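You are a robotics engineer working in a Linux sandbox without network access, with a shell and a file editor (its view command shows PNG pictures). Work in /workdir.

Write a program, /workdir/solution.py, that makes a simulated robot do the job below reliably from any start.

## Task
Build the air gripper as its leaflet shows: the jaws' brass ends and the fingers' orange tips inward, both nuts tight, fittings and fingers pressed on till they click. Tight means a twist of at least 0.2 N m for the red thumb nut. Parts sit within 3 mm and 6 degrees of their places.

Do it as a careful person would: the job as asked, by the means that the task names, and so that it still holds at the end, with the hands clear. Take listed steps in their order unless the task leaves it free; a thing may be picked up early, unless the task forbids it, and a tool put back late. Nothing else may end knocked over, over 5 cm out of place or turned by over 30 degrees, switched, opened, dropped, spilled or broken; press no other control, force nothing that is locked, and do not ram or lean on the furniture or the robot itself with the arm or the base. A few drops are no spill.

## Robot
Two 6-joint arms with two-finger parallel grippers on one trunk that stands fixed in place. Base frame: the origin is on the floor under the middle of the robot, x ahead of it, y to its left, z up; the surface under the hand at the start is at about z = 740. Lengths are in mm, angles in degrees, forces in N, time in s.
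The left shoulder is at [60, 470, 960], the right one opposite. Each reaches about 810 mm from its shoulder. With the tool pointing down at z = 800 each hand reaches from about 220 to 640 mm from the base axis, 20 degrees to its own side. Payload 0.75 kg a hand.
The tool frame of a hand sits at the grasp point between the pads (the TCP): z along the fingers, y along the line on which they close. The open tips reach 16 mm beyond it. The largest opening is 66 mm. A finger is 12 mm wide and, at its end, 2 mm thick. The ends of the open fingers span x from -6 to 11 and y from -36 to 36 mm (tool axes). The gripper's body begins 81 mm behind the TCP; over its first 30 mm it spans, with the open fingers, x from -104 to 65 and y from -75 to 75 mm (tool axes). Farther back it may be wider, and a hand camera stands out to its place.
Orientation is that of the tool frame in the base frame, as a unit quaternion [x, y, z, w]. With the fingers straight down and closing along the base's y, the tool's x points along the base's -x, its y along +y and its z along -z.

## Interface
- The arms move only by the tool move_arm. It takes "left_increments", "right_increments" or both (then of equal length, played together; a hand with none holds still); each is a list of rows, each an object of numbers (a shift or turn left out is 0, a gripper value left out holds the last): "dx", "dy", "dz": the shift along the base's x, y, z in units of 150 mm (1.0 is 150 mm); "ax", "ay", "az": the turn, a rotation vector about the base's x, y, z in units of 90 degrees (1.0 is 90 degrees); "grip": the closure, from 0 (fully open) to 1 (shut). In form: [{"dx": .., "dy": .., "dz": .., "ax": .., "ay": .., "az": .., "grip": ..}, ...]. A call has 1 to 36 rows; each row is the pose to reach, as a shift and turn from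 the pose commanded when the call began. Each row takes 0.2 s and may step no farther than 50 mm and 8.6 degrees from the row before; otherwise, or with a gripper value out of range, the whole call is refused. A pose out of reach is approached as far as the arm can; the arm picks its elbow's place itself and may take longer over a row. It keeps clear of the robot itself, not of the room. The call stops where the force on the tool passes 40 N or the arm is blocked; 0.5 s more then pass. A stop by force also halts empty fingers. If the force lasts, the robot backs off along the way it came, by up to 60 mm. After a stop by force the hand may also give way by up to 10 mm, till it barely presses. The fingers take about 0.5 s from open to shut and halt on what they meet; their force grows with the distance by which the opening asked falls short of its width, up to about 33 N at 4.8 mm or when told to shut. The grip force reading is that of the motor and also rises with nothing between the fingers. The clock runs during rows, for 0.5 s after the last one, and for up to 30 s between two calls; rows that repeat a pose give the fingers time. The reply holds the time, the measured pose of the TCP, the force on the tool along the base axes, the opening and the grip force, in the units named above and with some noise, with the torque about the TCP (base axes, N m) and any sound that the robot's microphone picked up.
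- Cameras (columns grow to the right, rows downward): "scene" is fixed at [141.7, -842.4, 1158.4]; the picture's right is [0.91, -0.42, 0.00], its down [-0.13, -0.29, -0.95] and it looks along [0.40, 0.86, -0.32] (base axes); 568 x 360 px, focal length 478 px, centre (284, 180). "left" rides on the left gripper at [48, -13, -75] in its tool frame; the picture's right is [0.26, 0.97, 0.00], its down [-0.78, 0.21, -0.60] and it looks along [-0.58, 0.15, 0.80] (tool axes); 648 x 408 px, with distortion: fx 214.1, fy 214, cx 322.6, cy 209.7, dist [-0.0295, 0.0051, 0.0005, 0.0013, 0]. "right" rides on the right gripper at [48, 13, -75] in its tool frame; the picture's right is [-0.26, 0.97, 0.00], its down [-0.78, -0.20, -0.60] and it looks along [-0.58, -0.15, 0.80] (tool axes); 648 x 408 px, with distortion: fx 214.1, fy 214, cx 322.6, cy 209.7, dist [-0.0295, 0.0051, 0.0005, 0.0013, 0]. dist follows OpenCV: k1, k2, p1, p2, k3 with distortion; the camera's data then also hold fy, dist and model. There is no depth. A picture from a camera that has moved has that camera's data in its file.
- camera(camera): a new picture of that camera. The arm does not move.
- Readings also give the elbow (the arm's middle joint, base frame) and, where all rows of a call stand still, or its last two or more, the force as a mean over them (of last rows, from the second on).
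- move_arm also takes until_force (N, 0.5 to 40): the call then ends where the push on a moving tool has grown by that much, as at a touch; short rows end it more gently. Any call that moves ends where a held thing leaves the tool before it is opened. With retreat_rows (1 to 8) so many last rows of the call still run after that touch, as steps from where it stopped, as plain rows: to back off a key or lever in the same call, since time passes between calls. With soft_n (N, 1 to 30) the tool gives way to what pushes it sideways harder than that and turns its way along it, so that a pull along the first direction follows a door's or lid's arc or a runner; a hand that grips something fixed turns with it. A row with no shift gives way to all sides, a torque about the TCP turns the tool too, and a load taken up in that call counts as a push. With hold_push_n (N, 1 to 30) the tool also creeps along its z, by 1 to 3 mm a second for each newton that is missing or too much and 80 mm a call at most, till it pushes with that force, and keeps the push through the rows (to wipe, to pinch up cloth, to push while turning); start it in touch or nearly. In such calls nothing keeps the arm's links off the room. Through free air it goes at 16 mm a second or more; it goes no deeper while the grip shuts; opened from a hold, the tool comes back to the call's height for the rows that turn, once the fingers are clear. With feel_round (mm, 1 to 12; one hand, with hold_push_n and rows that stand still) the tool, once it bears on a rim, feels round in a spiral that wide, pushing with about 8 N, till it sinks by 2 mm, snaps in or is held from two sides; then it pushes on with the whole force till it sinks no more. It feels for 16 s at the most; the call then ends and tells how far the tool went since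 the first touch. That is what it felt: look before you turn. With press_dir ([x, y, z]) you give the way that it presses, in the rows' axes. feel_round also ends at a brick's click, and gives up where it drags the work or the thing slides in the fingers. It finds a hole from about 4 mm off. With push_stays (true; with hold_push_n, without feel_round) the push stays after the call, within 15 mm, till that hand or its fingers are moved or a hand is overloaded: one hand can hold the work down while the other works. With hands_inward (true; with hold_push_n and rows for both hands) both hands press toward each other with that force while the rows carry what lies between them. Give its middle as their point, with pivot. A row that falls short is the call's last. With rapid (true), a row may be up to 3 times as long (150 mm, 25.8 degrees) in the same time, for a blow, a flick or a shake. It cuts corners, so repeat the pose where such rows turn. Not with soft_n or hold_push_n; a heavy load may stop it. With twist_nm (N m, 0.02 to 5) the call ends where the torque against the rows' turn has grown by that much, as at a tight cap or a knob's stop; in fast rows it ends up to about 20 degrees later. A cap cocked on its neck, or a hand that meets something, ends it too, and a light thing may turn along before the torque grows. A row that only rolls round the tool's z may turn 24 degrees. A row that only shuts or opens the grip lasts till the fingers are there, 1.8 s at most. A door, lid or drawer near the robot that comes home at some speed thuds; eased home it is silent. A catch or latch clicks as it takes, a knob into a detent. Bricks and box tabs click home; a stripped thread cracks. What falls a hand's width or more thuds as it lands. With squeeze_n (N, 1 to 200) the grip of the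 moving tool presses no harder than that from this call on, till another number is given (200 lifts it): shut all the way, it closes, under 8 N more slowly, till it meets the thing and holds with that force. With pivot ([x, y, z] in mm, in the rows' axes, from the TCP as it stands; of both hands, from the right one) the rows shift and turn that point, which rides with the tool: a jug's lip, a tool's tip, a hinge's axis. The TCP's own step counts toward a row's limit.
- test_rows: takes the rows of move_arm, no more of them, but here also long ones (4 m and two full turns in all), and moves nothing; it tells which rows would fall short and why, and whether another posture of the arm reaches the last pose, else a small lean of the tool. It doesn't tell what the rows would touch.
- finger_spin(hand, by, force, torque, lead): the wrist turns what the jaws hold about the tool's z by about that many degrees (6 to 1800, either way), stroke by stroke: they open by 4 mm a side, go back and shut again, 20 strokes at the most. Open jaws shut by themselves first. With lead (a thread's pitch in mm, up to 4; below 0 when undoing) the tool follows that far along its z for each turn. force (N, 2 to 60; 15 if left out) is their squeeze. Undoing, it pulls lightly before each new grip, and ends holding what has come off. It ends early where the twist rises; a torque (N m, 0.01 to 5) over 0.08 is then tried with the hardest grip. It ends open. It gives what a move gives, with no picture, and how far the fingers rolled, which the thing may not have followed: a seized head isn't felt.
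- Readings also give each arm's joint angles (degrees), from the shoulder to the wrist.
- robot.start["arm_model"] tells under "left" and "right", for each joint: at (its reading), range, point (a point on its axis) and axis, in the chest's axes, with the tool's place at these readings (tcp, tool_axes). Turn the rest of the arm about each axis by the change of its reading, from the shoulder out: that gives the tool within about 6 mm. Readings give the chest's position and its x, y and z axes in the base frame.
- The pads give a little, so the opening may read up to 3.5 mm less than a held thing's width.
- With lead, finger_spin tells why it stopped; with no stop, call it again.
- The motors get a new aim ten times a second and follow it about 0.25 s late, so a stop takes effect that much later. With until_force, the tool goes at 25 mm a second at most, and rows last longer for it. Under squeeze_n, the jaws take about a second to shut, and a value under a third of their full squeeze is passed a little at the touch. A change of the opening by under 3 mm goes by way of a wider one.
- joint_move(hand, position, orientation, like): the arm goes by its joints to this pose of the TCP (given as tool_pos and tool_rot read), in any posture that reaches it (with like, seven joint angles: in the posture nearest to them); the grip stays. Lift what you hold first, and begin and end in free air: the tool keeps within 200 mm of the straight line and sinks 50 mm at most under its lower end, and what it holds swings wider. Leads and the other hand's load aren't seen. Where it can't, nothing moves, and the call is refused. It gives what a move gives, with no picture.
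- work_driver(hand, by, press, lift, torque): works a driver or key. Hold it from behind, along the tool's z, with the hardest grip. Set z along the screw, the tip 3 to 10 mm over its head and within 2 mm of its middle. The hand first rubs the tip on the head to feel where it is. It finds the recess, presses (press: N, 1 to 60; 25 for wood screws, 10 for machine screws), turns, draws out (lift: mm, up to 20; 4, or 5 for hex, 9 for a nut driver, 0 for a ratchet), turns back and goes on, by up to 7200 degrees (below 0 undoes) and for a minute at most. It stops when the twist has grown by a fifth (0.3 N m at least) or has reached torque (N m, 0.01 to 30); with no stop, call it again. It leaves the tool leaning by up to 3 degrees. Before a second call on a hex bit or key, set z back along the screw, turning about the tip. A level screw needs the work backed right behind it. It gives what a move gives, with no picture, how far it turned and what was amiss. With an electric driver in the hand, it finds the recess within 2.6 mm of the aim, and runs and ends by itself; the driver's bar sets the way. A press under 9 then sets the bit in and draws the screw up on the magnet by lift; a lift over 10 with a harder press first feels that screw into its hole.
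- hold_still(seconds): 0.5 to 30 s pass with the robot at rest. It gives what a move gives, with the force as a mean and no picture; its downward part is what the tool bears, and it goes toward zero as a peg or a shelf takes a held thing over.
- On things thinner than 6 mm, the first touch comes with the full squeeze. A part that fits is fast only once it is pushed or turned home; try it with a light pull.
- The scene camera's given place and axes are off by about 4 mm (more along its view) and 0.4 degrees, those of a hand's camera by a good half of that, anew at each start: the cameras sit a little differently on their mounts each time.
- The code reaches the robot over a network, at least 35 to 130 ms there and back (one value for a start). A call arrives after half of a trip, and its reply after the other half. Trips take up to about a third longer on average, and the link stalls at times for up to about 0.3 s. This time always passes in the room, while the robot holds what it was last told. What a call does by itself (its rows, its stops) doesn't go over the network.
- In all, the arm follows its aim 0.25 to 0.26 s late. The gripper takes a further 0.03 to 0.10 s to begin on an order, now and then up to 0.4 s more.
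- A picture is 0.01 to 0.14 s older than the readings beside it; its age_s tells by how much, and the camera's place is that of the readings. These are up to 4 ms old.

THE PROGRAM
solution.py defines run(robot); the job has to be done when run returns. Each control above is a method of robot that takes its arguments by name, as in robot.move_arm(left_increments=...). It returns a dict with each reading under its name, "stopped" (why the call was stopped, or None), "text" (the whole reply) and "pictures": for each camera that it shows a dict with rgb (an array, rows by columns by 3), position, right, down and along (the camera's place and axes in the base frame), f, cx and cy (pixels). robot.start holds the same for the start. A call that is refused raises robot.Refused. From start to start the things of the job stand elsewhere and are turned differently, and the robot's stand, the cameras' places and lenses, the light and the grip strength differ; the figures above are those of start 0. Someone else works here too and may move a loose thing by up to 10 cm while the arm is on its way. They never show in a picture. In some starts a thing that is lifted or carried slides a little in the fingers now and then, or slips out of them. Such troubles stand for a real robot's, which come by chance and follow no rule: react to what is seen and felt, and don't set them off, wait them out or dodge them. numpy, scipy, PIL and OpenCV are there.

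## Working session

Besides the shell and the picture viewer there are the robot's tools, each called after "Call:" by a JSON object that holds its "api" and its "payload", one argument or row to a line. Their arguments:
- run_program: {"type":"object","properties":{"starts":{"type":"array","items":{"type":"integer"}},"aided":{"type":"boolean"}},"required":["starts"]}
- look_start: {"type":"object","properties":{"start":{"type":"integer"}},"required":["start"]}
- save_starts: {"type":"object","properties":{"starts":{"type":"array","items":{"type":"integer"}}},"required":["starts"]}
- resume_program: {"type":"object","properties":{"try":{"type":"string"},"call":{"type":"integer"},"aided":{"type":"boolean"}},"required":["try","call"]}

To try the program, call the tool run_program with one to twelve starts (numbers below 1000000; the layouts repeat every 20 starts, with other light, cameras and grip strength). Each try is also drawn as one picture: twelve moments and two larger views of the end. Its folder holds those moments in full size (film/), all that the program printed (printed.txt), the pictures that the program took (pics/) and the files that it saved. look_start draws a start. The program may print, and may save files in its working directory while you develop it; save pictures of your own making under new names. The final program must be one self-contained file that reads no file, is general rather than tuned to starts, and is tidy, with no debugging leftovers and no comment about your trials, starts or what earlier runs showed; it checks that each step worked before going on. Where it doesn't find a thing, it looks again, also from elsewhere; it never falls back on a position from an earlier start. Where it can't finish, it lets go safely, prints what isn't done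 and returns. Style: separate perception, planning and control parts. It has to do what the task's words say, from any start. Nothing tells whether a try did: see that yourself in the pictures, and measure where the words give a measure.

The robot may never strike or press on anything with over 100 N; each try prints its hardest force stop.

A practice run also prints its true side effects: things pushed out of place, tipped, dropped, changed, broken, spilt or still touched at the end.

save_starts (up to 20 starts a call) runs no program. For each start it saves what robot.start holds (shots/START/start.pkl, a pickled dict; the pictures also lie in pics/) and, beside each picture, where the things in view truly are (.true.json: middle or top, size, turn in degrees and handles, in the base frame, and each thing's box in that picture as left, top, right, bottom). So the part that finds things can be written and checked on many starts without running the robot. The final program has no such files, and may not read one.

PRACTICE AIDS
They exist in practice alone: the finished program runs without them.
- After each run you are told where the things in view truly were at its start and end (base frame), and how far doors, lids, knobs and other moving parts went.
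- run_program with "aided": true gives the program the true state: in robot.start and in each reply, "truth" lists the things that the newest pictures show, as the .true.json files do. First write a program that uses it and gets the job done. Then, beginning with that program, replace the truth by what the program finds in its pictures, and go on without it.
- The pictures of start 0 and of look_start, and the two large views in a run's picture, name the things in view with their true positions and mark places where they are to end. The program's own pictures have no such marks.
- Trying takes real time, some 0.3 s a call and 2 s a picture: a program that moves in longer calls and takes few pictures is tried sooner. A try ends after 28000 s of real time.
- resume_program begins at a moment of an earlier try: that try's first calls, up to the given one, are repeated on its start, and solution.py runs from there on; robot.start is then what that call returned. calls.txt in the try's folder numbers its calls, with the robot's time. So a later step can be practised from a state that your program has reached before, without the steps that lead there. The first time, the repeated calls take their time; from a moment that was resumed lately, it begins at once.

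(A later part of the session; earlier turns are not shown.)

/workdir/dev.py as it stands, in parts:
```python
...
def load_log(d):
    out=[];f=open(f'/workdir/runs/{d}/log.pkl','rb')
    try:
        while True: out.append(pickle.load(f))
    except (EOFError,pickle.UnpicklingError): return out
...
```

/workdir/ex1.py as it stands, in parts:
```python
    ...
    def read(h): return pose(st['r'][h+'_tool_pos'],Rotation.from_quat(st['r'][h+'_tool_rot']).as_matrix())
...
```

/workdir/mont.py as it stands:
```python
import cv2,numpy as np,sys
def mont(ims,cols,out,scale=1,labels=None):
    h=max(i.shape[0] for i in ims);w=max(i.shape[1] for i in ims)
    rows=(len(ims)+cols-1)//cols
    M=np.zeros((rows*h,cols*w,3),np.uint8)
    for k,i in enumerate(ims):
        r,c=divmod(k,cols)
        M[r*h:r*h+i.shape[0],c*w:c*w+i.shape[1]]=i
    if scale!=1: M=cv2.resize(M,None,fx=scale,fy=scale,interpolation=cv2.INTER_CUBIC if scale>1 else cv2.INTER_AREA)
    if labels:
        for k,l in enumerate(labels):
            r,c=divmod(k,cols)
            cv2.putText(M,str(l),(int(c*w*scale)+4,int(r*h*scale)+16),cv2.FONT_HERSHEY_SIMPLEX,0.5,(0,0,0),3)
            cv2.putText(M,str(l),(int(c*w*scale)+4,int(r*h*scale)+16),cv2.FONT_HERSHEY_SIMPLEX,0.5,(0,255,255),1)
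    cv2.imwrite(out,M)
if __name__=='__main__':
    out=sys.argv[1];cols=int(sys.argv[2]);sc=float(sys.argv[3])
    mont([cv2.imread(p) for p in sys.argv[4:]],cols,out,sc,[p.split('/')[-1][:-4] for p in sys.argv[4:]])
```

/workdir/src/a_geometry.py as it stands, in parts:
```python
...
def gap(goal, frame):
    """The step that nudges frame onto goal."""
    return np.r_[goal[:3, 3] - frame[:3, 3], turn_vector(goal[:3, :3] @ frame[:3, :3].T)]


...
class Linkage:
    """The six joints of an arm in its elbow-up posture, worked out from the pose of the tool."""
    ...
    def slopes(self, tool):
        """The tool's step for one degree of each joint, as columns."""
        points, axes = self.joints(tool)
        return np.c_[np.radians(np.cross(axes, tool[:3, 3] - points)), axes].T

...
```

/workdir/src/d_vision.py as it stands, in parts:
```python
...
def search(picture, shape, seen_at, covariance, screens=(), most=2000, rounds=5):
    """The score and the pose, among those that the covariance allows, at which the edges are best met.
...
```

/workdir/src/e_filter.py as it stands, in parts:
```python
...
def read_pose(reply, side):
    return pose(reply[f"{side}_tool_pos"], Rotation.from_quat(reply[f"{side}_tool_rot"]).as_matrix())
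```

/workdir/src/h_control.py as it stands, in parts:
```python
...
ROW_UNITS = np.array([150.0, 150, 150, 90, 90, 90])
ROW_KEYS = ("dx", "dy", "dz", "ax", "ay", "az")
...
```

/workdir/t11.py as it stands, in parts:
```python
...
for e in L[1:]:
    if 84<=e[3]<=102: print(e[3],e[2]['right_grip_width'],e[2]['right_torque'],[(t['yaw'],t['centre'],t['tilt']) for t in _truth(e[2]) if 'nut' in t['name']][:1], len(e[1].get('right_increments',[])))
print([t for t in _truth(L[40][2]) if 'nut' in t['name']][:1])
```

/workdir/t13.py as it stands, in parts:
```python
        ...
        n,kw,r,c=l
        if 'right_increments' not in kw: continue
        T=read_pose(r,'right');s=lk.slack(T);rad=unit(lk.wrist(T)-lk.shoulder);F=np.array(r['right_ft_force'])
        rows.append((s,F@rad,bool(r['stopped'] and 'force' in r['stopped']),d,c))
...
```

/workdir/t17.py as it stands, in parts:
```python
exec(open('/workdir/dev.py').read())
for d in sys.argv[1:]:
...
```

```bash
cd /workdir && for r in 011_start2 015_start109 018_start41; do echo == $r; grep -B14 -A6 "pop" runs/$r/notes.txt | cut -c1-170; done
```

```text
== 011_start2
[245 554s] at take, off [ 0.7 -0.6 -1.9  0.1  0.3 -0.2]
[246 555s] closed 17.7 33.0 [ 1.1 -0.7 -0.4 -0.   0.2  0.1]
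[248 560s] came [-1.8 -1.  -1.  -0.   0.3  0.1]
[249 560s]    look right finger(held) 0.61 est-true [7.7 5.1 0. ] z [849.0, 901.0] tilt 0/0; finger MISS est-true [ 7.8  6.4 -0.1] z [820.0, 872.0] tilt 0/0
[249 560s] in hand [ 0.8  0.2  0.5 -0.1  0.4  0.3]
[250 562s] lined up [-0.8  0.1 -3.3  0.  -0.1  0.5]
[251 562s]    look right finger(held) 0.61 est-true [ 8.2  5.7 -0.1] z [844.0, 896.0] tilt 0/0; finger 0.62 est-true [ 7.8  6.3 -0.1] z [820.0, 872.0] tilt 0/0
[252 564s] lined up [ 1.2  0.7  4.2 -0.1 -0.2 -0.2]
[253 566s]    !! move_arm  heard: snap
[253 566s] in, off [-0.2  0.6 -0.7  0.1  0.3 -0.3] [ 8.7  5.1 10.6]
[254 566s]    look right finger(held) 0.58 est-true [8.  6.3 0.1] z [820.0, 872.0] tilt 1/0; nut 0.43 est-true [ 7.8  6.2 -1.9] z [822.0, 849.0] tilt 0/0
[255 568s] pushed, off [-0.5  0.5 -0.4 -0.1  0.6 -0.2] [ 5.1  3.5 16.2]
[256 570s] pushed, off [-1.3  0.  -0.3 -0.3  0.8 -0.3] [-0.6 -2.6 21.8]
[257 571s] pushed, off [-2.1 -1.  -0.3 -0.8  1.1  0. ] [-4.6 -4.3 25.9]
[258 572s]    !! move_arm  heard: pop
[258 572s] eased, off [-0.8  0.  -5.4 -0.   0.8 -0.2] [-4.5 -2.6 -4.1]
[259 574s] opened [ 0.6 -0.2  1.5 -0.2 -0.2 -0. ] [-4.5 -2.9 -3.5]
[260 575s] off [ 0.7 -0.5 23.8 -0.3  0.1  0. ]
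[261 575s]    look right finger 0.46 est-true [ 8.1  6.9 -1.4] z [821.0, 873.0] tilt 0/0; finger 0.54 est-true [ 7.9  6.1 -0.2] z [820.0, 872.0] tilt 0/0
[261 575s] END real 1215 cpu 116
== 015_start109
[54 119s]    look right body 0.63; finger MISS est-true [-2.7  0.2 -0.1] z 740 tilt 0/0
[54 119s]    sight fitting(held) 0.63  est-true [-2.2 -0.4  0. ] z 793 tilt 1/1
[54 119s] in hand [-0.9  0.1 -0.1 -0.1 -0.3 -0. ]
[55 122s] lined up [ 1.7 -2.   1.2 -0.1 -0.2 -0.4]
[56 122s]    look right body 0.62; finger MISS est-true [-2.7  0.2 -0.1] z 740 tilt 0/0
[56 122s]    sight fitting(held) 0.64  est-true [-2.7 -0.3  0.3] z 788 tilt 1/0
[56 122s] in hand [-0.8  0.2 -0.2 -0.3 -0.4 -0. ]
[57 124s] lined up [-1.7 -0.3  0.1 -0.2  0.3  0.1]
[58 124s] lined up [ 0.9  0.3  0.7  0.  -0.2  0.1]
[59 126s] sunk to 6.0 [-0.4  0.1 -1.5 -0.1  0.2 -0.2] [-0.1  0.3  3.3]
[60 127s] sunk to 1.5 [-0.1  0.2 -1.4 -0.1  0.3 -0.1] [5.6 3.6 3. ]
[61 128s] sunk to -3.0 [-0.   0.4 -4.3 -0.1  0.4 -0.2] [-1.7 -1.4  5.2]
[62 129s]    !! move_arm  heard: snap
[62 129s] pushed, off [-0.7  0.1 -0.1 -0.1  0.5 -0.2] [ 3.3  2.7 15.1]
[64 131s]    !! move_arm  heard: pop
[66 133s]    look right body 0.62; finger MISS est-true [-2.7  0.2 -0.1] z 740 tilt 0/0
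[66 133s] rise fitting 0.63 [-0.1  0.   2.4 -0.2 -0.1  0. ]
[66 133s] SEATED fitting 2.4117577311768628
[66 133s] PLAN fitting left lean 5 yaw 142 [310. -50.] 6
[69 141s]    look left sensor 0.60 est-true [-0.8 -0.1 -0.3] z 744 tilt 0/0; nut MISS est-true [-1.4  0.   0.6] z 756 tilt 0/0
[69 141s]    sight fitting 0.54  est-true [-1.2  0.4  0. ] z 745 tilt 0/0
== 018_start41
[510 1095s]    sight finger(held) 0.49  est-true [-6.4 -6.1 -0. ] z 761 yaw 60 tilt 1/1
[510 1095s] in hand [-0.7 -0.1 -0.9  0.6  0.3  0.6]
[512 1104s]    look right finger MISS est-true [-3.9 -7.1  0. ] z 837 yaw -90 tilt 4/4; finger 0.37 est-true [-4.  -6.7 -0.4] z 820 yaw 89 tilt 0/0
[512 1104s]    sight finger(held) 0.52  est-true [-3.8 -7.1  0. ] z 837 yaw -90 tilt 4/4
[512 1104s] in hand [-0.8  0.2 -0.9  0.3  0.1  0.7]
[513 1106s] lined up [ 0.8 -0.8 -5.7 -0.3  0.5  0. ]
[514 1106s]    look right finger MISS est-true [-2.9 -6.2 -0.3] z 845 yaw -90 tilt 1/1; finger 0.57 est-true [-3.9 -6.7 -0.4] z 820 yaw 89 tilt 0/0
[514 1106s]    sight finger(held) 0.52  est-true [-2.8 -6.1 -0.2] z 845 yaw -90 tilt 1/1
[514 1106s] in hand [-0.7  0.3 -1.   0.2  0.2  0.7]
[515 1109s] lined up [-0.3 -0.6  2.1 -0.3 -0.1 -0. ]
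[516 1110s] sunk to 8.0 [ 0.2  0.4 -2.3  0.1 -0.2 -0.1] [0.3 1.8 3.1]
[517 1111s] sunk to 2.5 [ 0.2  0.6 -1.3  0.2 -0.3 -0.1] [2.5 2.6 2.7]
[518 1112s]    !! move_arm  heard: snap
[518 1112s] sunk to -3.0 [-0.1 -0.  -3.4  0.1 -0.2 -0.1] [3.  2.7 6.3]
[519 1113s]    !! move_arm  heard: pop
[519 1113s] eased, off [-0.1  0.1 -3.3  0.3 -0.4 -0.2] [-9.8 -6.5 -1.8]
[519 1113s] SETBACK in deliver the finger doesn't click
[521 1115s] lined up [-0.2 -0.5 -2.1 -0.4  0.1 -0. ]
[522 1115s]    look right finger MISS est-true [-3.4 -6.6  0.3] z 842 yaw -90 tilt 0/0; finger 0.54 est-true [-3.8 -6.7 -0.4] z 820 yaw 89 tilt 0/0
[522 1115s]    sight finger(held) 0.49  est-true [-3.4 -6.5  0.4] z 842 yaw -90 tilt 0/0
[522 1115s] in hand [-0.6  0.4 -1.1  0.1  0.3  0.7]
```

```bash
cd /workdir && for r in runs/01[5-9]*; do echo == $r; grep -A2 "heard: snap" $r/notes.txt | grep -E "pushed|sunk|eased|STIR" | cut -c1-110; done | awk '{printf "%s%s", $0, ($0 ~ /eased|==/) ? "\n" : " | "}' | sed 's/\[[0-9]* [0-9]*s\] //g'
```

```text
== runs/015_start101
pushed, off [-1.2 -0.3 -0.2 -0.2  0.1 -0. ] [-4.  -4.9 17.2] | sunk to -3.0 [ 0.1  0.  -3.3 -0.   0.2 -0.1] [-4.3 -2.5  6.5] | == runs/015_start109
pushed, off [-0.7  0.1 -0.1 -0.1  0.5 -0.2] [ 3.3  2.7 15.1] | sunk to -3.0 [-0.3  0.2 -3.7 -0.3  0.2 -0.2] [-0.2 -0.4  8. ] | sunk to -3.0 [-0.2 -0.6 -2.9 -0.1 -0.2  0.1] [ 9.2  5.9 10.5] | sunk to -3.0 [-0.3 -0.  -3.2 -0.   0.2 -0.1] [2.4 2.2 6.5] | == runs/015_start119
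sunk to -3.0 [-0.4  0.3 -3.7 -0.4  0.3  0. ] [-3.8 -4.5  5.1] | sunk to -3.0 [-0.5  0.1 -3.6 -0.7  0.3 -0.2] [ 4.8  4.8 10. ] | sunk to -3.0 [ 0.5 -0.2 -3.5 -0.2  0.4 -0.1] [-5.2 -3.   7.6] | sunk to -3.0 [ 0.3 -0.6 -2.8  0.2  0.1 -0. ] [6.8 4.9 9.1] | == runs/016_start24
== runs/016_start32
== runs/016_start33
== runs/017_start24
== runs/018_start33
sunk to -3.0 [-0.8 -0.4 -3.3  0.2  0.4  0.1] [-1.4  0.4  5.7] | eased, off [-0.8 -0.4 -0.2  0.3  0.5  0.2] [-0.6  0.8 -0.2]
sunk to -3.0 [-1.2 -0.6 -4.2 -0.3  0.6  0.1] [-2.1 -1.7 10.8] | eased, off [-1.2 -0.6 -1.1 -0.4  0.6  0.2] [0.9 1.7 3.7]
== runs/018_start39
sunk to -3.0 [-0.1  0.  -2.5 -0.2  0.6  0.3] [8.4 6.4 7.4] | eased, off [ 0.   0.   0.6 -0.4  0.9  0.6] [11.1  9.4 -2.1]
sunk to -3.0 [-0.   0.3 -3.6 -0.3 -0.  -0.1] [ 0.2 -1.4 11.2] | eased, off [ 0.1  0.3 -0.7 -0.3 -0.1 -0.1] [-3.8 -1.6 -5. ]
sunk to -3.0 [ 0.8 -0.2 -2.8 -0.4 -0.   0.2] [9.2 5.8 9.8] | eased, off [ 0.9 -0.3  0.2 -0.3  0.1  0.3] [-1.6 -0.6 -0.8]
sunk to -3.0 [ 0.8  0.2 -3.4  0.1  0.3  0.1] [ 7.1  4.3 12. ] | eased, off [ 1.   0.2 -0.4  0.1  0.5  0.2] [13.3  9.   4.8]
== runs/018_start41
pushed, off [-1.1 -0.3 -0.5 -0.2  0.5 -0.5] [-6.1 -4.7 16.7] | eased, off [-0.9 -0.3 -0.8 -0.2  0.5 -0.5] [-1.  -1.3  1.5]
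sunk to -3.0 [-0.  -0.1 -4.  -0.   0.2 -0.3] [-1.1 -0.5 11.4] | eased, off [ 0.2 -0.1 -1.2 -0.   0.2 -0.3] [-3.8 -3.1  0. ]
sunk to -3.0 [-0.1 -0.1 -3.  -0.2  0.1  0.1] [ 6.7  4.3 14. ] | eased, off [-0.   0.1 -0.2 -0.3  0.1  0.2] [2.6 1.9 3.7]
sunk to -3.0 [-0.1 -0.  -3.4  0.1 -0.2 -0.1] [3.  2.7 6.3] | sunk to -3.0 [-0.2 -0.3 -3.9 -0.3  0.1  0. ] [2.1 0.9 4.6] | eased, off [-0.1 -0.2 -0.6 -0.3  0.1  0. ] [ 4.2  4.1 -0.6]
== runs/019_start44
sunk to -3.0 [-0.4  0.5 -4.2 -0.2  0.2  0.1] [-4.4 -4.2  5.1] | eased, off [-0.3  0.4 -1.1 -0.1  0.3  0.1] [4.6 3.8 3.9]
sunk to -3.0 [-0.5 -0.3 -3.2 -0.2  0.2 -0.4] [-2.7 -0.8  9. ] | eased, off [-0.5 -0.3 -0.2 -0.2  0.2 -0.4] [-7.8 -5.4  5.9]
sunk to -3.0 [ 0.5  0.5 -2.2 -0.7  0.3  0.4] [ 9.2  6.  11. ] | eased, off [ 0.5  0.7  0.7 -0.9  0.3  0.4] [10.9  6.2  8.8]
sunk to -3.0 [-0.  -0.2 -2.8 -0.   0.1  0.4] [-3.  -3.1  9.6] | eased, off [-0.  -0.2  0.1 -0.   0.1  0.5] [-2.8 -3.5  5.3]
== runs/019_start47
pushed, off [-2.3 -1.4 -0.3 -0.7  0.6 -0.2] [-9.8 -7.6 22.7] | pushed, off [-3.  -1.5 -0.6 -0.9  1.1 -0.3] [-11.6 -10.9  27.7] | pushed, off [-2.  -1.2 -0.2 -0.4  0.4 -0.1] [-6.8 -5.2 16.5] | pushed, off [-0.5 -0.   0.6  0.1  0.6  0.1] [ 5.   5.6 12.8] | eased, off [-0.4 -0.1  0.6  0.2  0.8  0. ] [-1.  -0.6  5.4]
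sunk to -3.0 [ 0.8  0.1 -2.2  0.5  0.  -0.3] [-5.7 -5.5  8.9] | eased, off [ 0.5  0.1  0.9  0.7  0.1 -0.4] [-4.2 -3.3  4.3]
sunk to -3.0 [ 0.9  0.2 -2.5 -0.4  0.2 -0.1] [2.6 1.2 5.4] | eased, off [ 0.8  0.2  0.6 -0.4  0.2  0.1] [7.6 3.4 7.2]
sunk to -3.0 [ 0.8  0.8 -2.2 -0.3  0.3 -0.2] [3.2 1.6 8.7] | eased, off [ 0.9  0.8  0.9 -0.3  0.5 -0.2] [10.3  6.1 10.2]
== runs/019_start49
sunk to -3.0 [-0.2  0.  -4.   0.1  0.5 -0.3] [-6.5 -4.3  6.6] | eased, off [-0.1  0.  -0.9  0.2  0.6 -0.2] [-4.3 -3.3  3.8]
sunk to -3.0 [-0.6  0.  -3.  -0.  -0.2 -0.1] [ 1.2  2.3 12. ] | eased, off [-0.5  0.1 -0.1 -0.  -0.2 -0.1] [-8.9 -8.1  4.2]
sunk to 2.5 [ 0.2  0.9  2.4 -0.3  0.1 -0.2] [11.3  7.   5.8] | sunk to -3.0 [-0.3  0.7 -2.8 -0.6  0.3 -0. ] [ 9.5  6.9 10.7] | sunk to -3.0 [-0.6 -0.1 -3.8 -0.3  0.4  0.3] [ 9.6  6.4 10.4] | eased, off [-0.5  0.  -0.9 -0.4  0.4  0.3] [-1.1 -1.2  5.4]
== runs/019_start53
pushed, off [-0.9 -0.4 -0.3 -0.2  0.5  0.2] [-6.6 -5.6 14.3] | eased, off [-0.9 -0.5 -0.1 -0.2  0.5  0.2] [-1.1 -0.8  7.9]
sunk to -3.0 [-0.6 -0.2 -3.5 -0.1 -0.1  0. ] [2.  1.3 9.2] | eased, off [-0.6 -0.2 -0.5 -0.1 -0.1  0. ] [2.3 1.7 5.4]
sunk to -3.0 [-0.1 -0.5 -2.9 -0.2  0.3  0.3] [10.3  7.2 10.5] | eased, off [-0.1 -0.5  0.1 -0.3  0.3  0.3] [11.1  7.4  9.6]
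sunk to -3.0 [ 0.2  0.2 -3.2 -0.3 -0.   0.1] [ 8.3  7.  10.1] | eased, off [ 0.2  0.2 -0.2 -0.4  0.   0.2] [9.7 8.2 7.8]
== runs/019_start55
pushed, off [-1.4 -0.7  0.5 -0.1  0.4 -0.2] [-5.9 -4.  15. ] | eased, off [-1.3 -0.6  0.4 -0.1  0.4 -0.2] [-2.2 -1.4  7.6]
sunk to -3.0 [-0.5 -0.1 -2.9 -0.7  0.2  0.1] [4.4 2.9 8.1] | eased, off [-0.6  0.   0.1 -1.   0.1  0.3] [7.4 6.5 7.9]
sunk to -3.0 [ 0.9  0.4 -2.6 -0.2  0.1  0.3] [4.  2.3 8.3] | eased, off [ 0.8  0.5  0.3 -0.3  0.1  0.3] [6.2 3.9 7.9]
pushed, off [ 0.3 -0.5  0.9 -0.4  0.3 -0.1] [ 2.4  1.1 12.6] | eased, off [ 0.3 -0.6  0.8 -0.4  0.3 -0.1] [-2.1 -3.   5.3]
== runs/019_start56
sunk to -3.0 [-0.3  0.  -3.1 -0.6 -0.2  0.1] [-7.3 -5.   4.8] | eased, off [-0.4 -0.1 -0.1 -0.6 -0.2  0.1] [3.1 3.2 7.6]
pushed, off [-0.7 -0.3  0.8  0.2  0.4 -0.1] [ 0.6  0.2 15.1] | eased, off [-0.6 -0.3  0.6  0.4  0.5  0. ] [0.3 0.5 6.6]
sunk to -3.0 [-0.6 -0.1 -2.9 -0.7  0.1  0.1] [8.4 5.  9.9] | eased, off [-0.7 -0.1 -0.  -0.8 -0.   0.1] [5.2 4.8 6.1]
sunk to -3.0 [-0.1 -0.5 -2.5 -0.1  0.   0.1] [5.3 2.9 8.5] | eased, off [-0.  -0.5  0.4 -0.1  0.   0.1] [-5.8 -2.9  3.2]
```

```bash
cd /workdir && cat src/a_geometry.py src/e_filter.py; cat dev.py
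```

```text
"""Builds the air gripper of the leaflet with two arms, guided by the hand cameras.

The file has four parts: geometry, perception, planning and control.
Lengths are in mm, angles in degrees unless they are called radians, poses are 4 x 4 matrices.
"""
import contextlib
import functools
import itertools
import re

import cv2
import numpy as np
from scipy import ndimage
from scipy.spatial import ConvexHull, cKDTree
from scipy.spatial.transform import Rotation

# ======================================================================================
# Geometry
# ======================================================================================

UP = np.array([0.0, 0.0, 1.0])
TABLE_Z = 740.0


def unit(v):
    v = np.asarray(v, float)
    return v / np.maximum(np.linalg.norm(v, axis=-1, keepdims=True), 1e-12)


def turn(vector):
    """Rotation matrix of a rotation vector in degrees."""
    return cv2.Rodrigues(np.radians(np.asarray(vector, float)))[0]


def turn_vector(matrix):
    return Rotation.from_matrix(matrix[:3, :3]).as_rotvec(degrees=True)


def pose(position=(0, 0, 0), rotation=None):
    result = np.eye(4)
    result[:3, 3] = position
    if rotation is not None:
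        result[:3, :3] = rotation
    return result


def upright(x, y, z, yaw=0.0):
    return pose((x, y, z), turn((0, 0, yaw)))


def inverse(frame):
    return pose(-frame[:3, :3].T @ frame[:3, 3], frame[:3, :3].T)


def apply(frame, points):
    return np.asarray(points, float) @ frame[:3, :3].T + frame[:3, 3]


def nudged(frame, step):
    """The pose shifted by step[:3] and turned about its own origin by step[3:], in outer axes."""
    return pose(frame[:3, 3] + step[:3], turn(step[3:]) @ frame[:3, :3])


def gap(goal, frame):
    """The step that nudges frame onto goal."""
    return np.r_[goal[:3, 3] - frame[:3, 3], turn_vector(goal[:3, :3] @ frame[:3, :3].T)]


def raised(frame, height):
    return pose(frame[:3, 3] + height * UP, frame[:3, :3])


def heading(vector):
    return float(np.degrees(np.arctan2(vector[1], vector[0])))


def yaw_of(frame):
    return heading(frame[:3, 0])


def tilt_of(frame):
    return float(np.degrees(np.arccos(np.clip(frame[2, 2], -1, 1))))


def lies(frame):
    """Whether a thing at this pose has fallen over."""
    return tilt_of(frame) > 30


def spun(angle):
    return upright(0, 0, 0, angle)


def levelled(frame, rest):
    """The resting pose, slid and swivelled on its level to where the frame is."""
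    swivel = turn_vector(frame[:3, :3] @ rest[:3, :3].T)[2]
    return pose((*frame[:2, 3], rest[2, 3]), turn((0, 0, swivel)) @ rest[:3, :3])


def apart(first, second):
    """The level distance between two poses."""
    return float(np.linalg.norm(first[:2, 3] - second[:2, 3]))


def cross_matrix(v):
    """Matrices that form the cross product with each of the vectors."""
    x, y, z = np.moveaxis(np.asarray(v, float), -1, 0)
    o = np.zeros_like(x)
    return np.stack([np.stack(row, -1) for row in ((o, -z, y), (z, o, -x), (-y, x, o))], -2)


def carry_over(lever):
    """How a step about one origin shows as a step about another, at the lever from it."""
    matrix = np.eye(6)
    matrix[:3, 3:] = -np.radians(cross_matrix(lever))
    return matrix


def both_turned(rotation):
    return np.kron(np.eye(2), rotation)


def about(point, vector):
    """The motion that turns things about a point."""
    rotation = turn(vector)
    return pose(point - rotation @ point, rotation)


def angle_about(axis, start, end):
    return float(np.degrees(np.arctan2(np.cross(start, end) @ axis, start @ end - (start @ axis) * (end @ axis))))


class Linkage:
    """The six joints of an arm in its elbow-up posture, worked out from the pose of the tool."""

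    def __init__(self, start, side):
        model = start["arm_model"][side]
        chest = pose(start["chest position"], np.transpose(start["chest axes"]))
        _, self.shoulder, _, elbow, _, wrist, _ = apply(chest, model["point"])
        self.upper_arm = np.linalg.norm(elbow - self.shoulder)
        self.forearm = np.linalg.norm(wrist - elbow)
        self.hand = np.linalg.norm(apply(chest, model["tcp"]) - wrist)

    def wrist(self, tool):
        return tool[:3, 3] - self.hand * tool[:3, 2]

    def slack(self, tool):
        """How much farther the arm could stretch."""
        return self.upper_arm + self.forearm - np.linalg.norm(self.wrist(tool) - self.shoulder)

    def elbow(self, tool):
        line = unit(self.wrist(tool) - self.shoulder)
        span = self.upper_arm + self.forearm - max(self.slack(tool), 1.0)
        along = (span ** 2 + self.upper_arm ** 2 - self.forearm ** 2) / (2 * span)
        return self.shoulder + along * line + np.sqrt(max(self.upper_arm ** 2 - along ** 2, 0)) * unit(UP - line[2] * line)

    def joints(self, tool):
        """A point on each joint's axis and the axes, from the shoulder out."""
        elbow, wrist = self.elbow(tool), self.wrist(tool)
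        hinge, forearm = unit(np.cross(UP, wrist - self.shoulder)), unit(wrist - elbow)
        points = np.array([self.shoulder, self.shoulder, elbow, wrist, wrist, wrist])
        return points, np.array([UP, hinge, hinge, forearm, unit(np.cross(forearm, tool[:3, 2])), tool[:3, 2]])

    def wrist_angles(self, tool):
        """Forearm roll, wrist pitch and wrist roll."""
        _, (_, _, hinge, forearm, pitch, roll) = self.joints(tool)
        return angle_about(forearm, hinge, pitch), angle_about(pitch, forearm, roll), angle_about(roll, pitch, tool[:3, 1])

    def slopes(self, tool):
        """The tool's step for one degree of each joint, as columns."""
        points, axes = self.joints(tool)
        return np.c_[np.radians(np.cross(axes, tool[:3, 3] - points)), axes].T

    def bent(self, tool, angles):
        """The tool's pose after each joint has turned on by its angle."""
        for point, axis, angle in reversed(list(zip(*self.joints(tool), angles))):
            tool = about(point, axis * angle) @ tool
        return tool


# ======================================================================================
# Perception: one Kalman filter for the errors of the arms and the poses of the things
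# ======================================================================================

STATE_SIZE = 150


class Linked:
    """A pose that depends on the filter's state, with the slope of its step against that state."""

    def __init__(self, frame, slope=None):
        self.pose = frame
        self.slope = np.zeros((6, STATE_SIZE)) if slope is None else slope

    def __matmul__(self, other):
        frame = self.pose @ other.pose
        carried = carry_over(frame[:3, 3] - self.pose[:3, 3]) @ self.slope
        return Linked(frame, carried + both_turned(self.pose[:3, :3]) @ other.slope)

    def seen_from(self, viewer):
        carried = carry_over(self.pose[:3, 3] - viewer.pose[:3, 3]) @ viewer.slope
        return Linked(inverse(viewer.pose) @ self.pose, both_turned(viewer.pose[:3, :3].T) @ (self.slope - carried))


def spread_matrix(sigmas, rotation=np.eye(3)):
    """The covariance of a step whose parts have these sigmas along the axes of the rotation."""
    root = both_turned(rotation) * np.asarray(sigmas, float)
    return root @ root.T


class Unknown:
    """A piece of the filter's state: a pose or a row of numbers."""

    def __init__(self, value, span):
        self.value, self.span = value, span

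    def shift(self, step):
        self.value = nudged(self.value, step) if self.value.ndim == 2 else self.value + step

    def linked(self):
        return Linked(self.value, np.eye(STATE_SIZE)[self.span])


class Filter:
    def __init__(self):
        self.covariance = np.zeros((STATE_SIZE, STATE_SIZE))
        self.unknowns = []

    def add(self, value, sigmas):
        first = self.unknowns[-1].span.stop if self.unknowns else 0
        self.unknowns.append(Unknown(value, slice(first, first + len(sigmas))))
        self.loosen(self.unknowns[-1], np.diag(np.square(sigmas)))
        return self.unknowns[-1]

    def loosen(self, unknown, covariance):
        self.covariance[unknown.span, unknown.span] += covariance

    def assign(self, unknown, linked, covariance):
        """Makes a pose of the state equal to a linked pose, give or take the covariance."""
        unknown.value = linked.pose
        rows = linked.slope @ self.covariance
        own = rows @ linked.slope.T
        self.covariance[unknown.span] = rows
        self.covariance[:, unknown.span] = rows.T
        self.covariance[unknown.span, unknown.span] = own + covariance

    def fade(self, unknown, kept, sigmas):
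        """Keeps a share of some numbers and lets the rest of them be new."""
        unknown.value = kept * unknown.value
        self.covariance[unknown.span] *= kept
        self.covariance[:, unknown.span] *= kept
        self.loosen(unknown, (1 - kept ** 2) * np.diag(np.square(sigmas)))

    def spread(self, linked):
        return linked.slope @ self.covariance @ linked.slope.T

    def update(self, linked, information, pull, floor):
        """Takes in a measurement of the linked pose's step, given in information form plus a noise floor."""
        shared = self.covariance @ linked.slope.T
        gain = shared @ np.linalg.inv(np.eye(6) + information @ (linked.slope @ shared + floor))
        change = gain @ pull
        self.covariance -= gain @ information @ shared.T
        self.covariance = (self.covariance + self.covariance.T) / 2
        for unknown in self.unknowns:
            unknown.shift(change[unknown.span])


class Hand:
    """Where a hand and its camera truly are for a pose that the motors read."""

    DRIFT = (0.7, 0.7, 0.7, 0.25, 0.25, 0.25)

    def __init__(self, start, side, estimator):
        self.side, self.filter = side, estimator
        self.linkage = Linkage(start, side)
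        self.read = read_pose(start, side)
        self.width = start[f"{side}_grip_width"]
        self.told_mount = inverse(self.read) @ told_pose(start["pictures"][side])
        self.mount = estimator.add(self.told_mount, (2.5, 2.5, 3.0, 0.25, 0.25, 0.25))
        self.joints = estimator.add(np.zeros(6), (1.0, 1.0, 1.5, 2.0, 2.5, 2.5))
        self.base = estimator.add(np.zeros(3), (2.0, 2.0, 3.0))
        self.drift = estimator.add(np.zeros(6), self.DRIFT)
        self.calibrations = 0

    def move_to(self, read):
        """The error that the joints' offsets don't explain changes with the way travelled."""
        step = gap(read, self.read)
        way = np.linalg.norm(step[:3]) / 300 + np.linalg.norm(step[3:]) / 70
        self.filter.fade(self.drift, np.exp(-way), self.DRIFT)
        self.read = read

    def true_for(self, read):
        return nudged(self.linkage.bent(read, self.joints.value), self.drift.value + np.r_[self.base.value, 0, 0, 0])

    def read_for(self, true):
        read = true
        for _ in range(4):
            read = nudged(read, gap(true, self.true_for(read)))
        return read

    def tool(self):
        linked = Linked(self.true_for(self.read))
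        linked.slope[:, self.joints.span] = self.linkage.slopes(self.read)
        linked.slope[:3, self.base.span] = np.eye(3)
        linked.slope[:, self.drift.span] = np.eye(6)
        return linked

    def camera(self):
        return self.tool() @ self.mount.linked()


def read_pose(reply, side):
    return pose(reply[f"{side}_tool_pos"], Rotation.from_quat(reply[f"{side}_tool_rot"]).as_matrix())
import pickle,glob,sys,os,json,time,itertools
import numpy as np,cv2
from mont import mont
np.set_printoptions(precision=2,suppress=True,linewidth=170)
for _f in sorted(glob.glob('/workdir/src/*.py')):
    exec(compile(open(_f).read(),_f,'exec'),globals())
def draw(pic,items,scale=2,box=None,masked=True,focus=None):
    """items: (shape, pose in camera frame)"""
    im=np.clip(255*(np.clip(pic.rgb,0,None)/255.)**0.8,0,255).astype(np.uint8)[:,:,::-1].copy()
    if masked: im[pic.free==0]=(im[pic.free==0]*0.7+np.array([40,0,0])).astype(np.uint8)
    E=[Edges(pic,s,T,[o for j,o in enumerate(items) if j!=i],most=3000) for i,(s,T) in enumerate(items)]
    if box is None: box=(0,0,*pic.size)
    if isinstance(box,(int,float)):
        c=pic.project(focus) if focus is not None else pic.size/2
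        c=np.clip(c,box,pic.size-box).astype(int); box=(c[0]-box,c[1]-box,c[0]+box,c[1]+box)
    x0,y0,x1,y1=[int(b) for b in box]
    im=cv2.resize(im[y0:y1,x0:x1],None,fx=scale,fy=scale,interpolation=cv2.INTER_CUBIC)
    for e in E:
        if not len(e): continue
        off,sc=pic.edge_peaks(e,1.5); m=(sc*np.exp(-.5*(off/.6)**2)).max(0)
        for p,q in zip(e.pixel,m):
            cv2.circle(im,(int((p[0]-x0+.5)*scale*16-8),int((p[1]-y0+.5)*scale*16-8)),12,(0,255,0) if q>.3 else (255,0,255),-1,cv2.LINE_AA,4)
    return im
def show(world,view,scale=1,box=None,focus=None):
    back=inverse(view.hand.camera().pose)
    f=apply(back@focus.pose,focus.kind.middle) if focus is not None else None
    return draw(view.picture,[(t.kind.shape,back@t.pose) for t in world.known()],scale,box,focus=f)
NAMES={'gripper piston':'piston','jaw guide':'guide','blue cover plate':'cover','sliding jaw':'jaw','yellow sensor':'sensor','gripper finger':'finger','air fitting':'fitting','red thumb nut':'nut','kit board':'board'}
def truth_poses(things):
    out=[]
    for t in things:
        n=NAMES.get(t['name'])
        if n:
            T=upright(*t['centre'][:2],t['foot_top_z'][0],t['yaw']+90)
            out.append((n,T@pose((0,-{'jaw':3,'finger':5.7}.get(n,0),0))))
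    return out
def truth_of(s):
    th={}
    for f in glob.glob(f'/workdir/shots/{s%20}/pics/*.true.json'):
        for t in json.load(open(f))['things']: th[(t['name'],tuple(t['centre']))]=t
    return truth_poses(th.values())
def versus(thing,truth):
    c=[T for n,T in truth if n==thing.kind.name]
    if not c: return np.r_[thing.pose[:3,3],yaw_of(thing.pose)]
    T=min(c,key=lambda T:np.linalg.norm(T[:3,3]-thing.pose[:3,3]))
    return np.r_[thing.pose[:3,3]-T[:3,3],0 if thing.kind.round else wrap(yaw_of(thing.pose)-yaw_of(T),360/len(thing.kind.turns))]
def load_log(d):
    out=[];f=open(f'/workdir/runs/{d}/log.pkl','rb')
    try:
        while True: out.append(pickle.load(f))
    except (EOFError,pickle.UnpicklingError): return out
exec(open('/workdir/devtail.py').read())
np.set_printoptions(precision=1,suppress=True,linewidth=170)
def load_views(d):
    out=[];f=open(f'/workdir/runs/{d}/views.pkl','rb')
    try:
        while True: out.append(pickle.load(f))
    except (EOFError,pickle.UnpicklingError): return out
def start_of(d): return pickle.load(open(f'/workdir/runs/{d}/log.pkl','rb'))[2]
def restored(d,v):
    W=World(start_of(d));_load_world(W,v['world']);view=View(v['shot'],W.hands[v['side']]);view.mask_fingers();return W,view
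def wrap(angle, period=360.0):
    return (angle + period / 2) % period - period / 2
```

```bash
cd /workdir && cat > t26.py <<'E'
exec(open('/workdir/dev.py').read())
X=[];Y=[];G=[]
for d in sorted(glob.glob('runs/01[89]*')):
    d=os.path.basename(d);L=load_log(d);st=L[0][2];lk=Linkage(st,'right');prev=None;x=[];y=[]
    for n,kw,r,c in L[1:]:
        if prev is not None and 'right_increments' in kw and not r['stopped'] and not prev['stopped']:
            e=kw['right_increments'][-1];o=np.array([e[k] for k in ROW_KEYS])*ROW_UNITS
            a,b=read_pose(prev,'right'),read_pose(r,'right');dr=gap(b,a)
            if np.linalg.norm(dr[:3])<6 and np.linalg.norm(dr[3:])<3 and np.linalg.norm(o[:3])>3:
                J=lk.slopes(b);dq=np.linalg.solve(J,o-dr)
                dF=np.r_[np.subtract(r['right_ft_force'],prev['right_ft_force']),np.subtract(r['right_torque'],prev['right_torque'])]
                tau=J[:3].T@dF[:3]*180/np.pi/1000+J[3:].T@dF[3:]
                x.append(dq);y.append(-tau)
        prev=r
    x=np.array(x);y=np.array(y)
    if len(x):
        k=(x*y).sum(0)/(x*x).sum(0);print(d,len(x),np.round(k*57.3,1),'corr',np.array([np.corrcoef(x[:,i],y[:,i])[0,1] for i in range(6)]).round(2).tolist(), 'sd dq',x.std(0).round(2).tolist())
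E
python3 t26.py
```

```text
018_start33 57 [ 30.1  81.  155.7   7.9  -0.8   6.4] corr [0.08, 0.65, 0.48, 0.19, 0.05, 0.76] sd dq [0.1, 1.24, 0.5, 0.23, 0.42, 0.55]
018_start39 65 [  89.3   28.3  210.9    9.4 -132.7    6.7] corr [0.37, 0.23, 0.54, 0.24, -0.27, 0.82] sd dq [0.14, 1.26, 0.6, 0.25, 0.38, 0.65]
018_start41 68 [  81.    56.5  293.5   20.  -197.9    6.9] corr [0.35, 0.4, 0.76, 0.45, -0.47, 0.85] sd dq [0.15, 1.16, 0.51, 0.27, 0.34, 0.68]
019_start44 50 [ 46.9  11.  257.7  28.2 -63.5   7.4] corr [0.26, 0.11, 0.7, 0.55, -0.15, 0.91] sd dq [0.15, 1.13, 0.55, 0.24, 0.37, 0.71]
019_start47 73 [ 38.3  64.  193.4  13.  -80.8   3.5] corr [0.15, 0.45, 0.63, 0.38, -0.27, 0.44] sd dq [0.12, 1.07, 0.54, 0.27, 0.45, 0.45]
019_start49 66 [ 12.2  23.8 233.9  15.3 -13.5   6.1] corr [0.04, 0.22, 0.61, 0.41, -0.04, 0.74] sd dq [0.11, 1.27, 0.54, 0.25, 0.4, 0.55]
019_start53 65 [-13.4  22.7 223.2  21.8 -93.7   6.2] corr [-0.02, 0.19, 0.64, 0.39, -0.21, 0.77] sd dq [0.1, 1.2, 0.61, 0.2, 0.41, 0.52]
019_start55 65 [ 43.7  57.1 172.5  18.9 -52.4   4.8] corr [0.23, 0.49, 0.51, 0.56, -0.14, 0.52] sd dq [0.13, 0.96, 0.46, 0.27, 0.39, 0.48]
019_start56 58 [  44.5    8.8  197.3    8.7 -103.8    7.5] corr [0.16, 0.1, 0.59, 0.23, -0.24, 0.79] sd dq [0.13, 1.04, 0.54, 0.24, 0.37, 0.61]
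```

```bash
cd /workdir && cat > t27.py <<'E'
exec(open('/workdir/dev.py').read())
np.set_printoptions(precision=2,suppress=True,linewidth=200)
for d in sorted(glob.glob('runs/01[1-9]*')):
    d=os.path.basename(d)
    try: L=load_log(d);st=L[0][2];lk=Linkage(st,'right')
    except Exception: continue
    prev=None
    for l in L[1:]:
        if len(l)<4: break
        n,kw,r,c=l
        if prev is not None and 'right_increments' in kw and not r['stopped'] and not prev['stopped']:
            e=kw['right_increments'][-1];o=np.array([e[k] for k in ROW_KEYS])*ROW_UNITS
            a,b=read_pose(prev,'right'),read_pose(r,'right');dr=gap(b,a)
            if abs(dr[2])<1 and o[2]<-4 and np.linalg.norm(o[:2])<1 and prev['right_ft_force'][2]>10:
                J=lk.slopes(b);dq=np.linalg.solve(J,o-dr)
                dF=np.r_[np.subtract(r['right_ft_force'],prev['right_ft_force']),np.subtract(r['right_torque'],prev['right_torque'])]
                tau=-(J[:3].T@dF[:3]*180/np.pi/1000+J[3:].T@dF[3:])
                print(d,c,'o',o[:3],'dr',dr,'dF',dF,'\n     dq',dq,'tau',tau,'K',(tau/dq*57.3).round())
        prev=r
E
python3 t27.py
```

```text
011_start0 213 o [-0.22  0.23 -7.07] dr [ 0.8   0.9  -0.1   0.48 -0.48 -0.15] dF [-1.   -2.6   3.7   0.01  0.02  0.01] 
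     dq [ 0.05  0.61  0.1  -0.14 -0.07 -0.26] tau [ 0.84  1.97  0.65  0.13 -0.35  0.  ] K [1056.  185.  365.  -55.  303.   -1.]
011_start0 214 o [-0.12 -0.06 -6.98] dr [ 1.    1.4  -0.4   0.49 -0.32 -0.13] dF [-3.1  -1.1   3.3   0.02  0.07 -0.05] 
     dq [ 0.01  0.33  0.55 -0.19 -0.32 -0.17] tau [-0.58  1.62  0.27 -0.34 -0.59 -0.07] K [-3387.   279.    28.   105.   105.    23.]
011_start0 215 o [-0.12 -0.05 -6.98] dr [ 0.5   2.2  -0.3   0.47 -0.49 -0.07] dF [-2.7  -1.7   5.7   0.01  0.04  0.02] 
     dq [-0.12  0.46  0.34 -0.08 -0.08 -0.2 ] tau [-0.23  3.08  1.08 -0.28 -0.5   0.01] K [109. 387. 184. 204. 366.  -2.]
011_start0 248 o [-0.25  0.12 -6.98] dr [ 1.3   0.9  -0.4   0.4  -0.57 -0.02] dF [ 5.7   2.3   6.6  -0.05  0.04 -0.04] 
     dq [ 0.    0.49  0.32  0.05 -0.12 -0.02] tau [ 0.82  4.25  3.38  0.18  1.18 -0.04] K [9851.  493.  604.  208. -581.  151.]
011_start2 237 o [-0.07  0.01 -7.  ] dr [ 0.7   1.2  -0.2   0.31 -0.33 -0.07] dF [ 4.4   2.2   6.2  -0.15  0.07  0.09] 
     dq [-0.03  0.41  0.47 -0.02 -0.38 -0.24] tau [ 0.52  3.99  3.12 -0.31  1.    0.05] K [-857.  555.  384. 1004. -150.  -12.]
011_start2 255 o [ 0.14 -0.05 -6.93] dr [ 0.5   0.1  -0.3   0.14 -0.48 -0.2 ] dF [-3.6  -1.6   5.6  -0.23  0.07 -0.01] 
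     dq [-0.02  0.52  0.3   0.09 -0.49 -0.26] tau [-0.42  2.66  0.57 -0.09 -0.86 -0.02] K [1334.  290.  111.  -55.  101.    5.]
011_start2 256 o [-0.42  0.59 -6.89] dr [ 0.8   0.5  -0.1   0.24 -0.26  0.14] dF [-5.7  -6.1   5.6  -0.13 -0.01  0.05] 
     dq [ 0.02  0.37  0.62  0.18 -0.67  0.12] tau [ 0.93  2.43 -0.36  0.41 -1.55  0.05] K [2208.  375.  -33.  135.  133.   25.]
011_start2 257 o [-0.38  0.51 -6.9 ] dr [ 0.9   1.    0.    0.47 -0.31 -0.35] dF [-4.   -1.7   4.1  -0.04  0.08 -0.03] 
     dq [ 0.03  0.49  0.38 -0.   -0.32 -0.29] tau [-0.49  1.88  0.11 -0.24 -0.86 -0.04] K [-852.  217.   16. 4271.  155.    9.]
013_start5 107 o [ -0.31   0.03 -13.84] dr [ 0.3   0.5  -0.3  -1.14 -0.19 -0.04] dF [-19.5  -12.1    8.5    0.38   0.03   0.03] 
     dq [ 0.02  1.59 -0.34 -0.09 -0.05 -0.34] tau [-0.23  2.77 -3.41 -0.42 -4.28  0.  ] K [-577.  100.  574.  276. 4696.   -1.]
013_start5 113 o [  0.61  -0.13 -14.78] dr [ 0.6   0.   -0.2  -0.38  0.97 -0.26] dF [-16.5  -11.3    9.4   -0.19  -0.02   0.  ] 
     dq [-0.09  1.53 -0.02  0.22 -0.67 -0.16] tau [ 0.33  3.26 -2.57  0.27 -4.    0.01] K [-207.  122. 7897.   70.  344.   -3.]
013_start5 141 o [  0.33   0.44 -16.7 ] dr [ 1.8   1.5  -0.3  -0.27 -0.31  0.34] dF [-11.1   -6.1   12.8    0.04   0.06  -0.04] 
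     dq [ 0.05  1.66  0.05 -0.17 -0.32 -0.07] tau [-0.44  5.92  0.59 -0.23 -2.59 -0.04] K [-514.  205.  658.   80.  466.   31.]
019_start47 57 o [ 0.04 -0.16 -5.99] dr [ 0.6   0.3  -0.2   0.16 -0.19  0.  ] dF [-4.6  -3.    7.2  -0.07 -0.09 -0.01] 
     dq [ 0.02  0.62  0.06 -0.08 -0.42  0.11] tau [-0.38  3.14  0.38  0.01 -0.51  0.03] K [-1223.   293.   372.    -5.    69.    14.]
019_start47 68 o [ 0.04 -0.16 -5.99] dr [ 0.8   0.3   0.1   0.14 -0.42 -0.25] dF [-3.6  -2.    7.9  -0.11 -0.02  0.06] 
     dq [-0.07  0.68 -0.05  0.38 -0.23 -0.52] tau [-0.51  3.68  1.03  0.03 -0.26  0.09] K [  439.   308. -1160.     4.    65.   -10.]
019_start47 69 o [ 0.05 -0.19 -6.99] dr [ 0.8   0.4   0.    0.17 -0.21  0.03] dF [-3.9  -4.9   5.5  -0.03 -0.05 -0.01] 
     dq [ 0.03  0.72  0.13 -0.12 -0.58  0.19] tau [ 0.68  2.08 -0.41  0.18 -0.75  0.01] K [1486.  166. -179.  -85.   75.    3.]
```

```bash
cd /workdir && cat > t28.py <<'E'
import re,glob,numpy as np
np.set_printoptions(precision=1,suppress=True,linewidth=200)
rows=[]
for f in sorted(glob.glob('runs/01[89]*/notes.txt'))+sorted(glob.glob('runs/02*/notes.txt')):
    plan=None;off=None
    for l in open(f):
        if 'PLAN' in l: plan=l.strip();off=None;first=True
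        m=re.search(r'at take, off \[(.*?)\]',l)
        if m: off=np.array(m.group(1).split(),float)
        m=re.search(r'in hand \[(.*?)\]',l)
        if m and off is not None and first:
            first=False;ih=np.array(m.group(1).split(),float);rows.append((f[5:16],plan,off,ih))
o=np.array([r[2] for r in rows]);ih=np.array([r[3] for r in rows])
print(len(o),'rms off',np.sqrt((o**2).mean(0)),'rms in hand',np.sqrt((ih**2).mean(0)))
for r in rows:
    if np.linalg.norm(r[2][:2])>3 or abs(r[3][0])>3.2 or abs(r[3][2])>3.5: print(r[0],r[1][:70],r[2][:3],r[3])
E
python3 t28.py
```

```text
167 rms off [1.1 1.1 1.4 0.2 0.2 0.2] rms in hand [1.6 0.3 1.2 0.6 1.2 0.1]
018_start33 [21 54s] PLAN fitting right lean 16  yaw -120 seat 21 [-0.6  2.6  1.2] [-3.3  0.1 -0.9 -0.  -0.5  0. ]
018_start33 [85 154s] PLAN sensor right lean 28  yaw -120 seat 38 [1.  1.7 0.9] [-3.4 -0.3 -0.3  0.4 -1.5 -0.1]
018_start41 [25 66s] PLAN fitting right lean 24  yaw -123 seat 34 [1.  2.1 0.8] [-3.9 -0.1 -0.4  0.6 -1.2 -0.1]
019_start47 [38 97s] PLAN fitting right lean 24  yaw -114 seat 35 [2.2 3.6 2.3] [-5.8 -0.8 -2.   3.1 -2.1 -0.3]
019_start49 [123 228s] PLAN sensor left lean 0  yaw 142 (array([320., -40.]), 0) 3 [ 3.7 -0.9  0.7] [-4.4  0.4 -1.3 -0.6 -0.7  0. ]
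019_start49 [283 518s] PLAN nut right lean 24  yaw -128 seat 25 [-2.5 -2.1 -5.6] [ 5.5  0.1  2.8  0.1  0.1 -0.1]
019_start49 [539 1072s] PLAN finger right lean 12  yaw -86 seat 25 [ 3.1 -0.8  0.7] [ 0.9 -0.5 -1.1  0.6  0.1 -0.4]
019_start53 [21 53s] PLAN fitting right lean 16  yaw -120 seat 21 [-1.5  2.8  2.9] [-3.5 -0.1 -3.2  0.2 -0.6 -0. ]
019_start55 [21 52s] PLAN fitting right lean 24  yaw -119 seat 33 [-0.8  1.3  0.9] [-3.6 -0.2 -2.1  0.6 -0.4 -0.1]
019_start56 [149 274s] PLAN piston left lean 20  yaw 149 (array([330., -50.]), 0)  [ 0.1 -0.4 -0.7] [ 0.5  0.5  4.8  1.  13.2  0. ]
019_start56 [231 408s] PLAN jaw right lean 30  yaw -118 (array([ 400., -237.]), 0) [-1.9 -1.7 -5.1] [ 4.9  0.4  2.4 -0.4  1.1  0.3]
```

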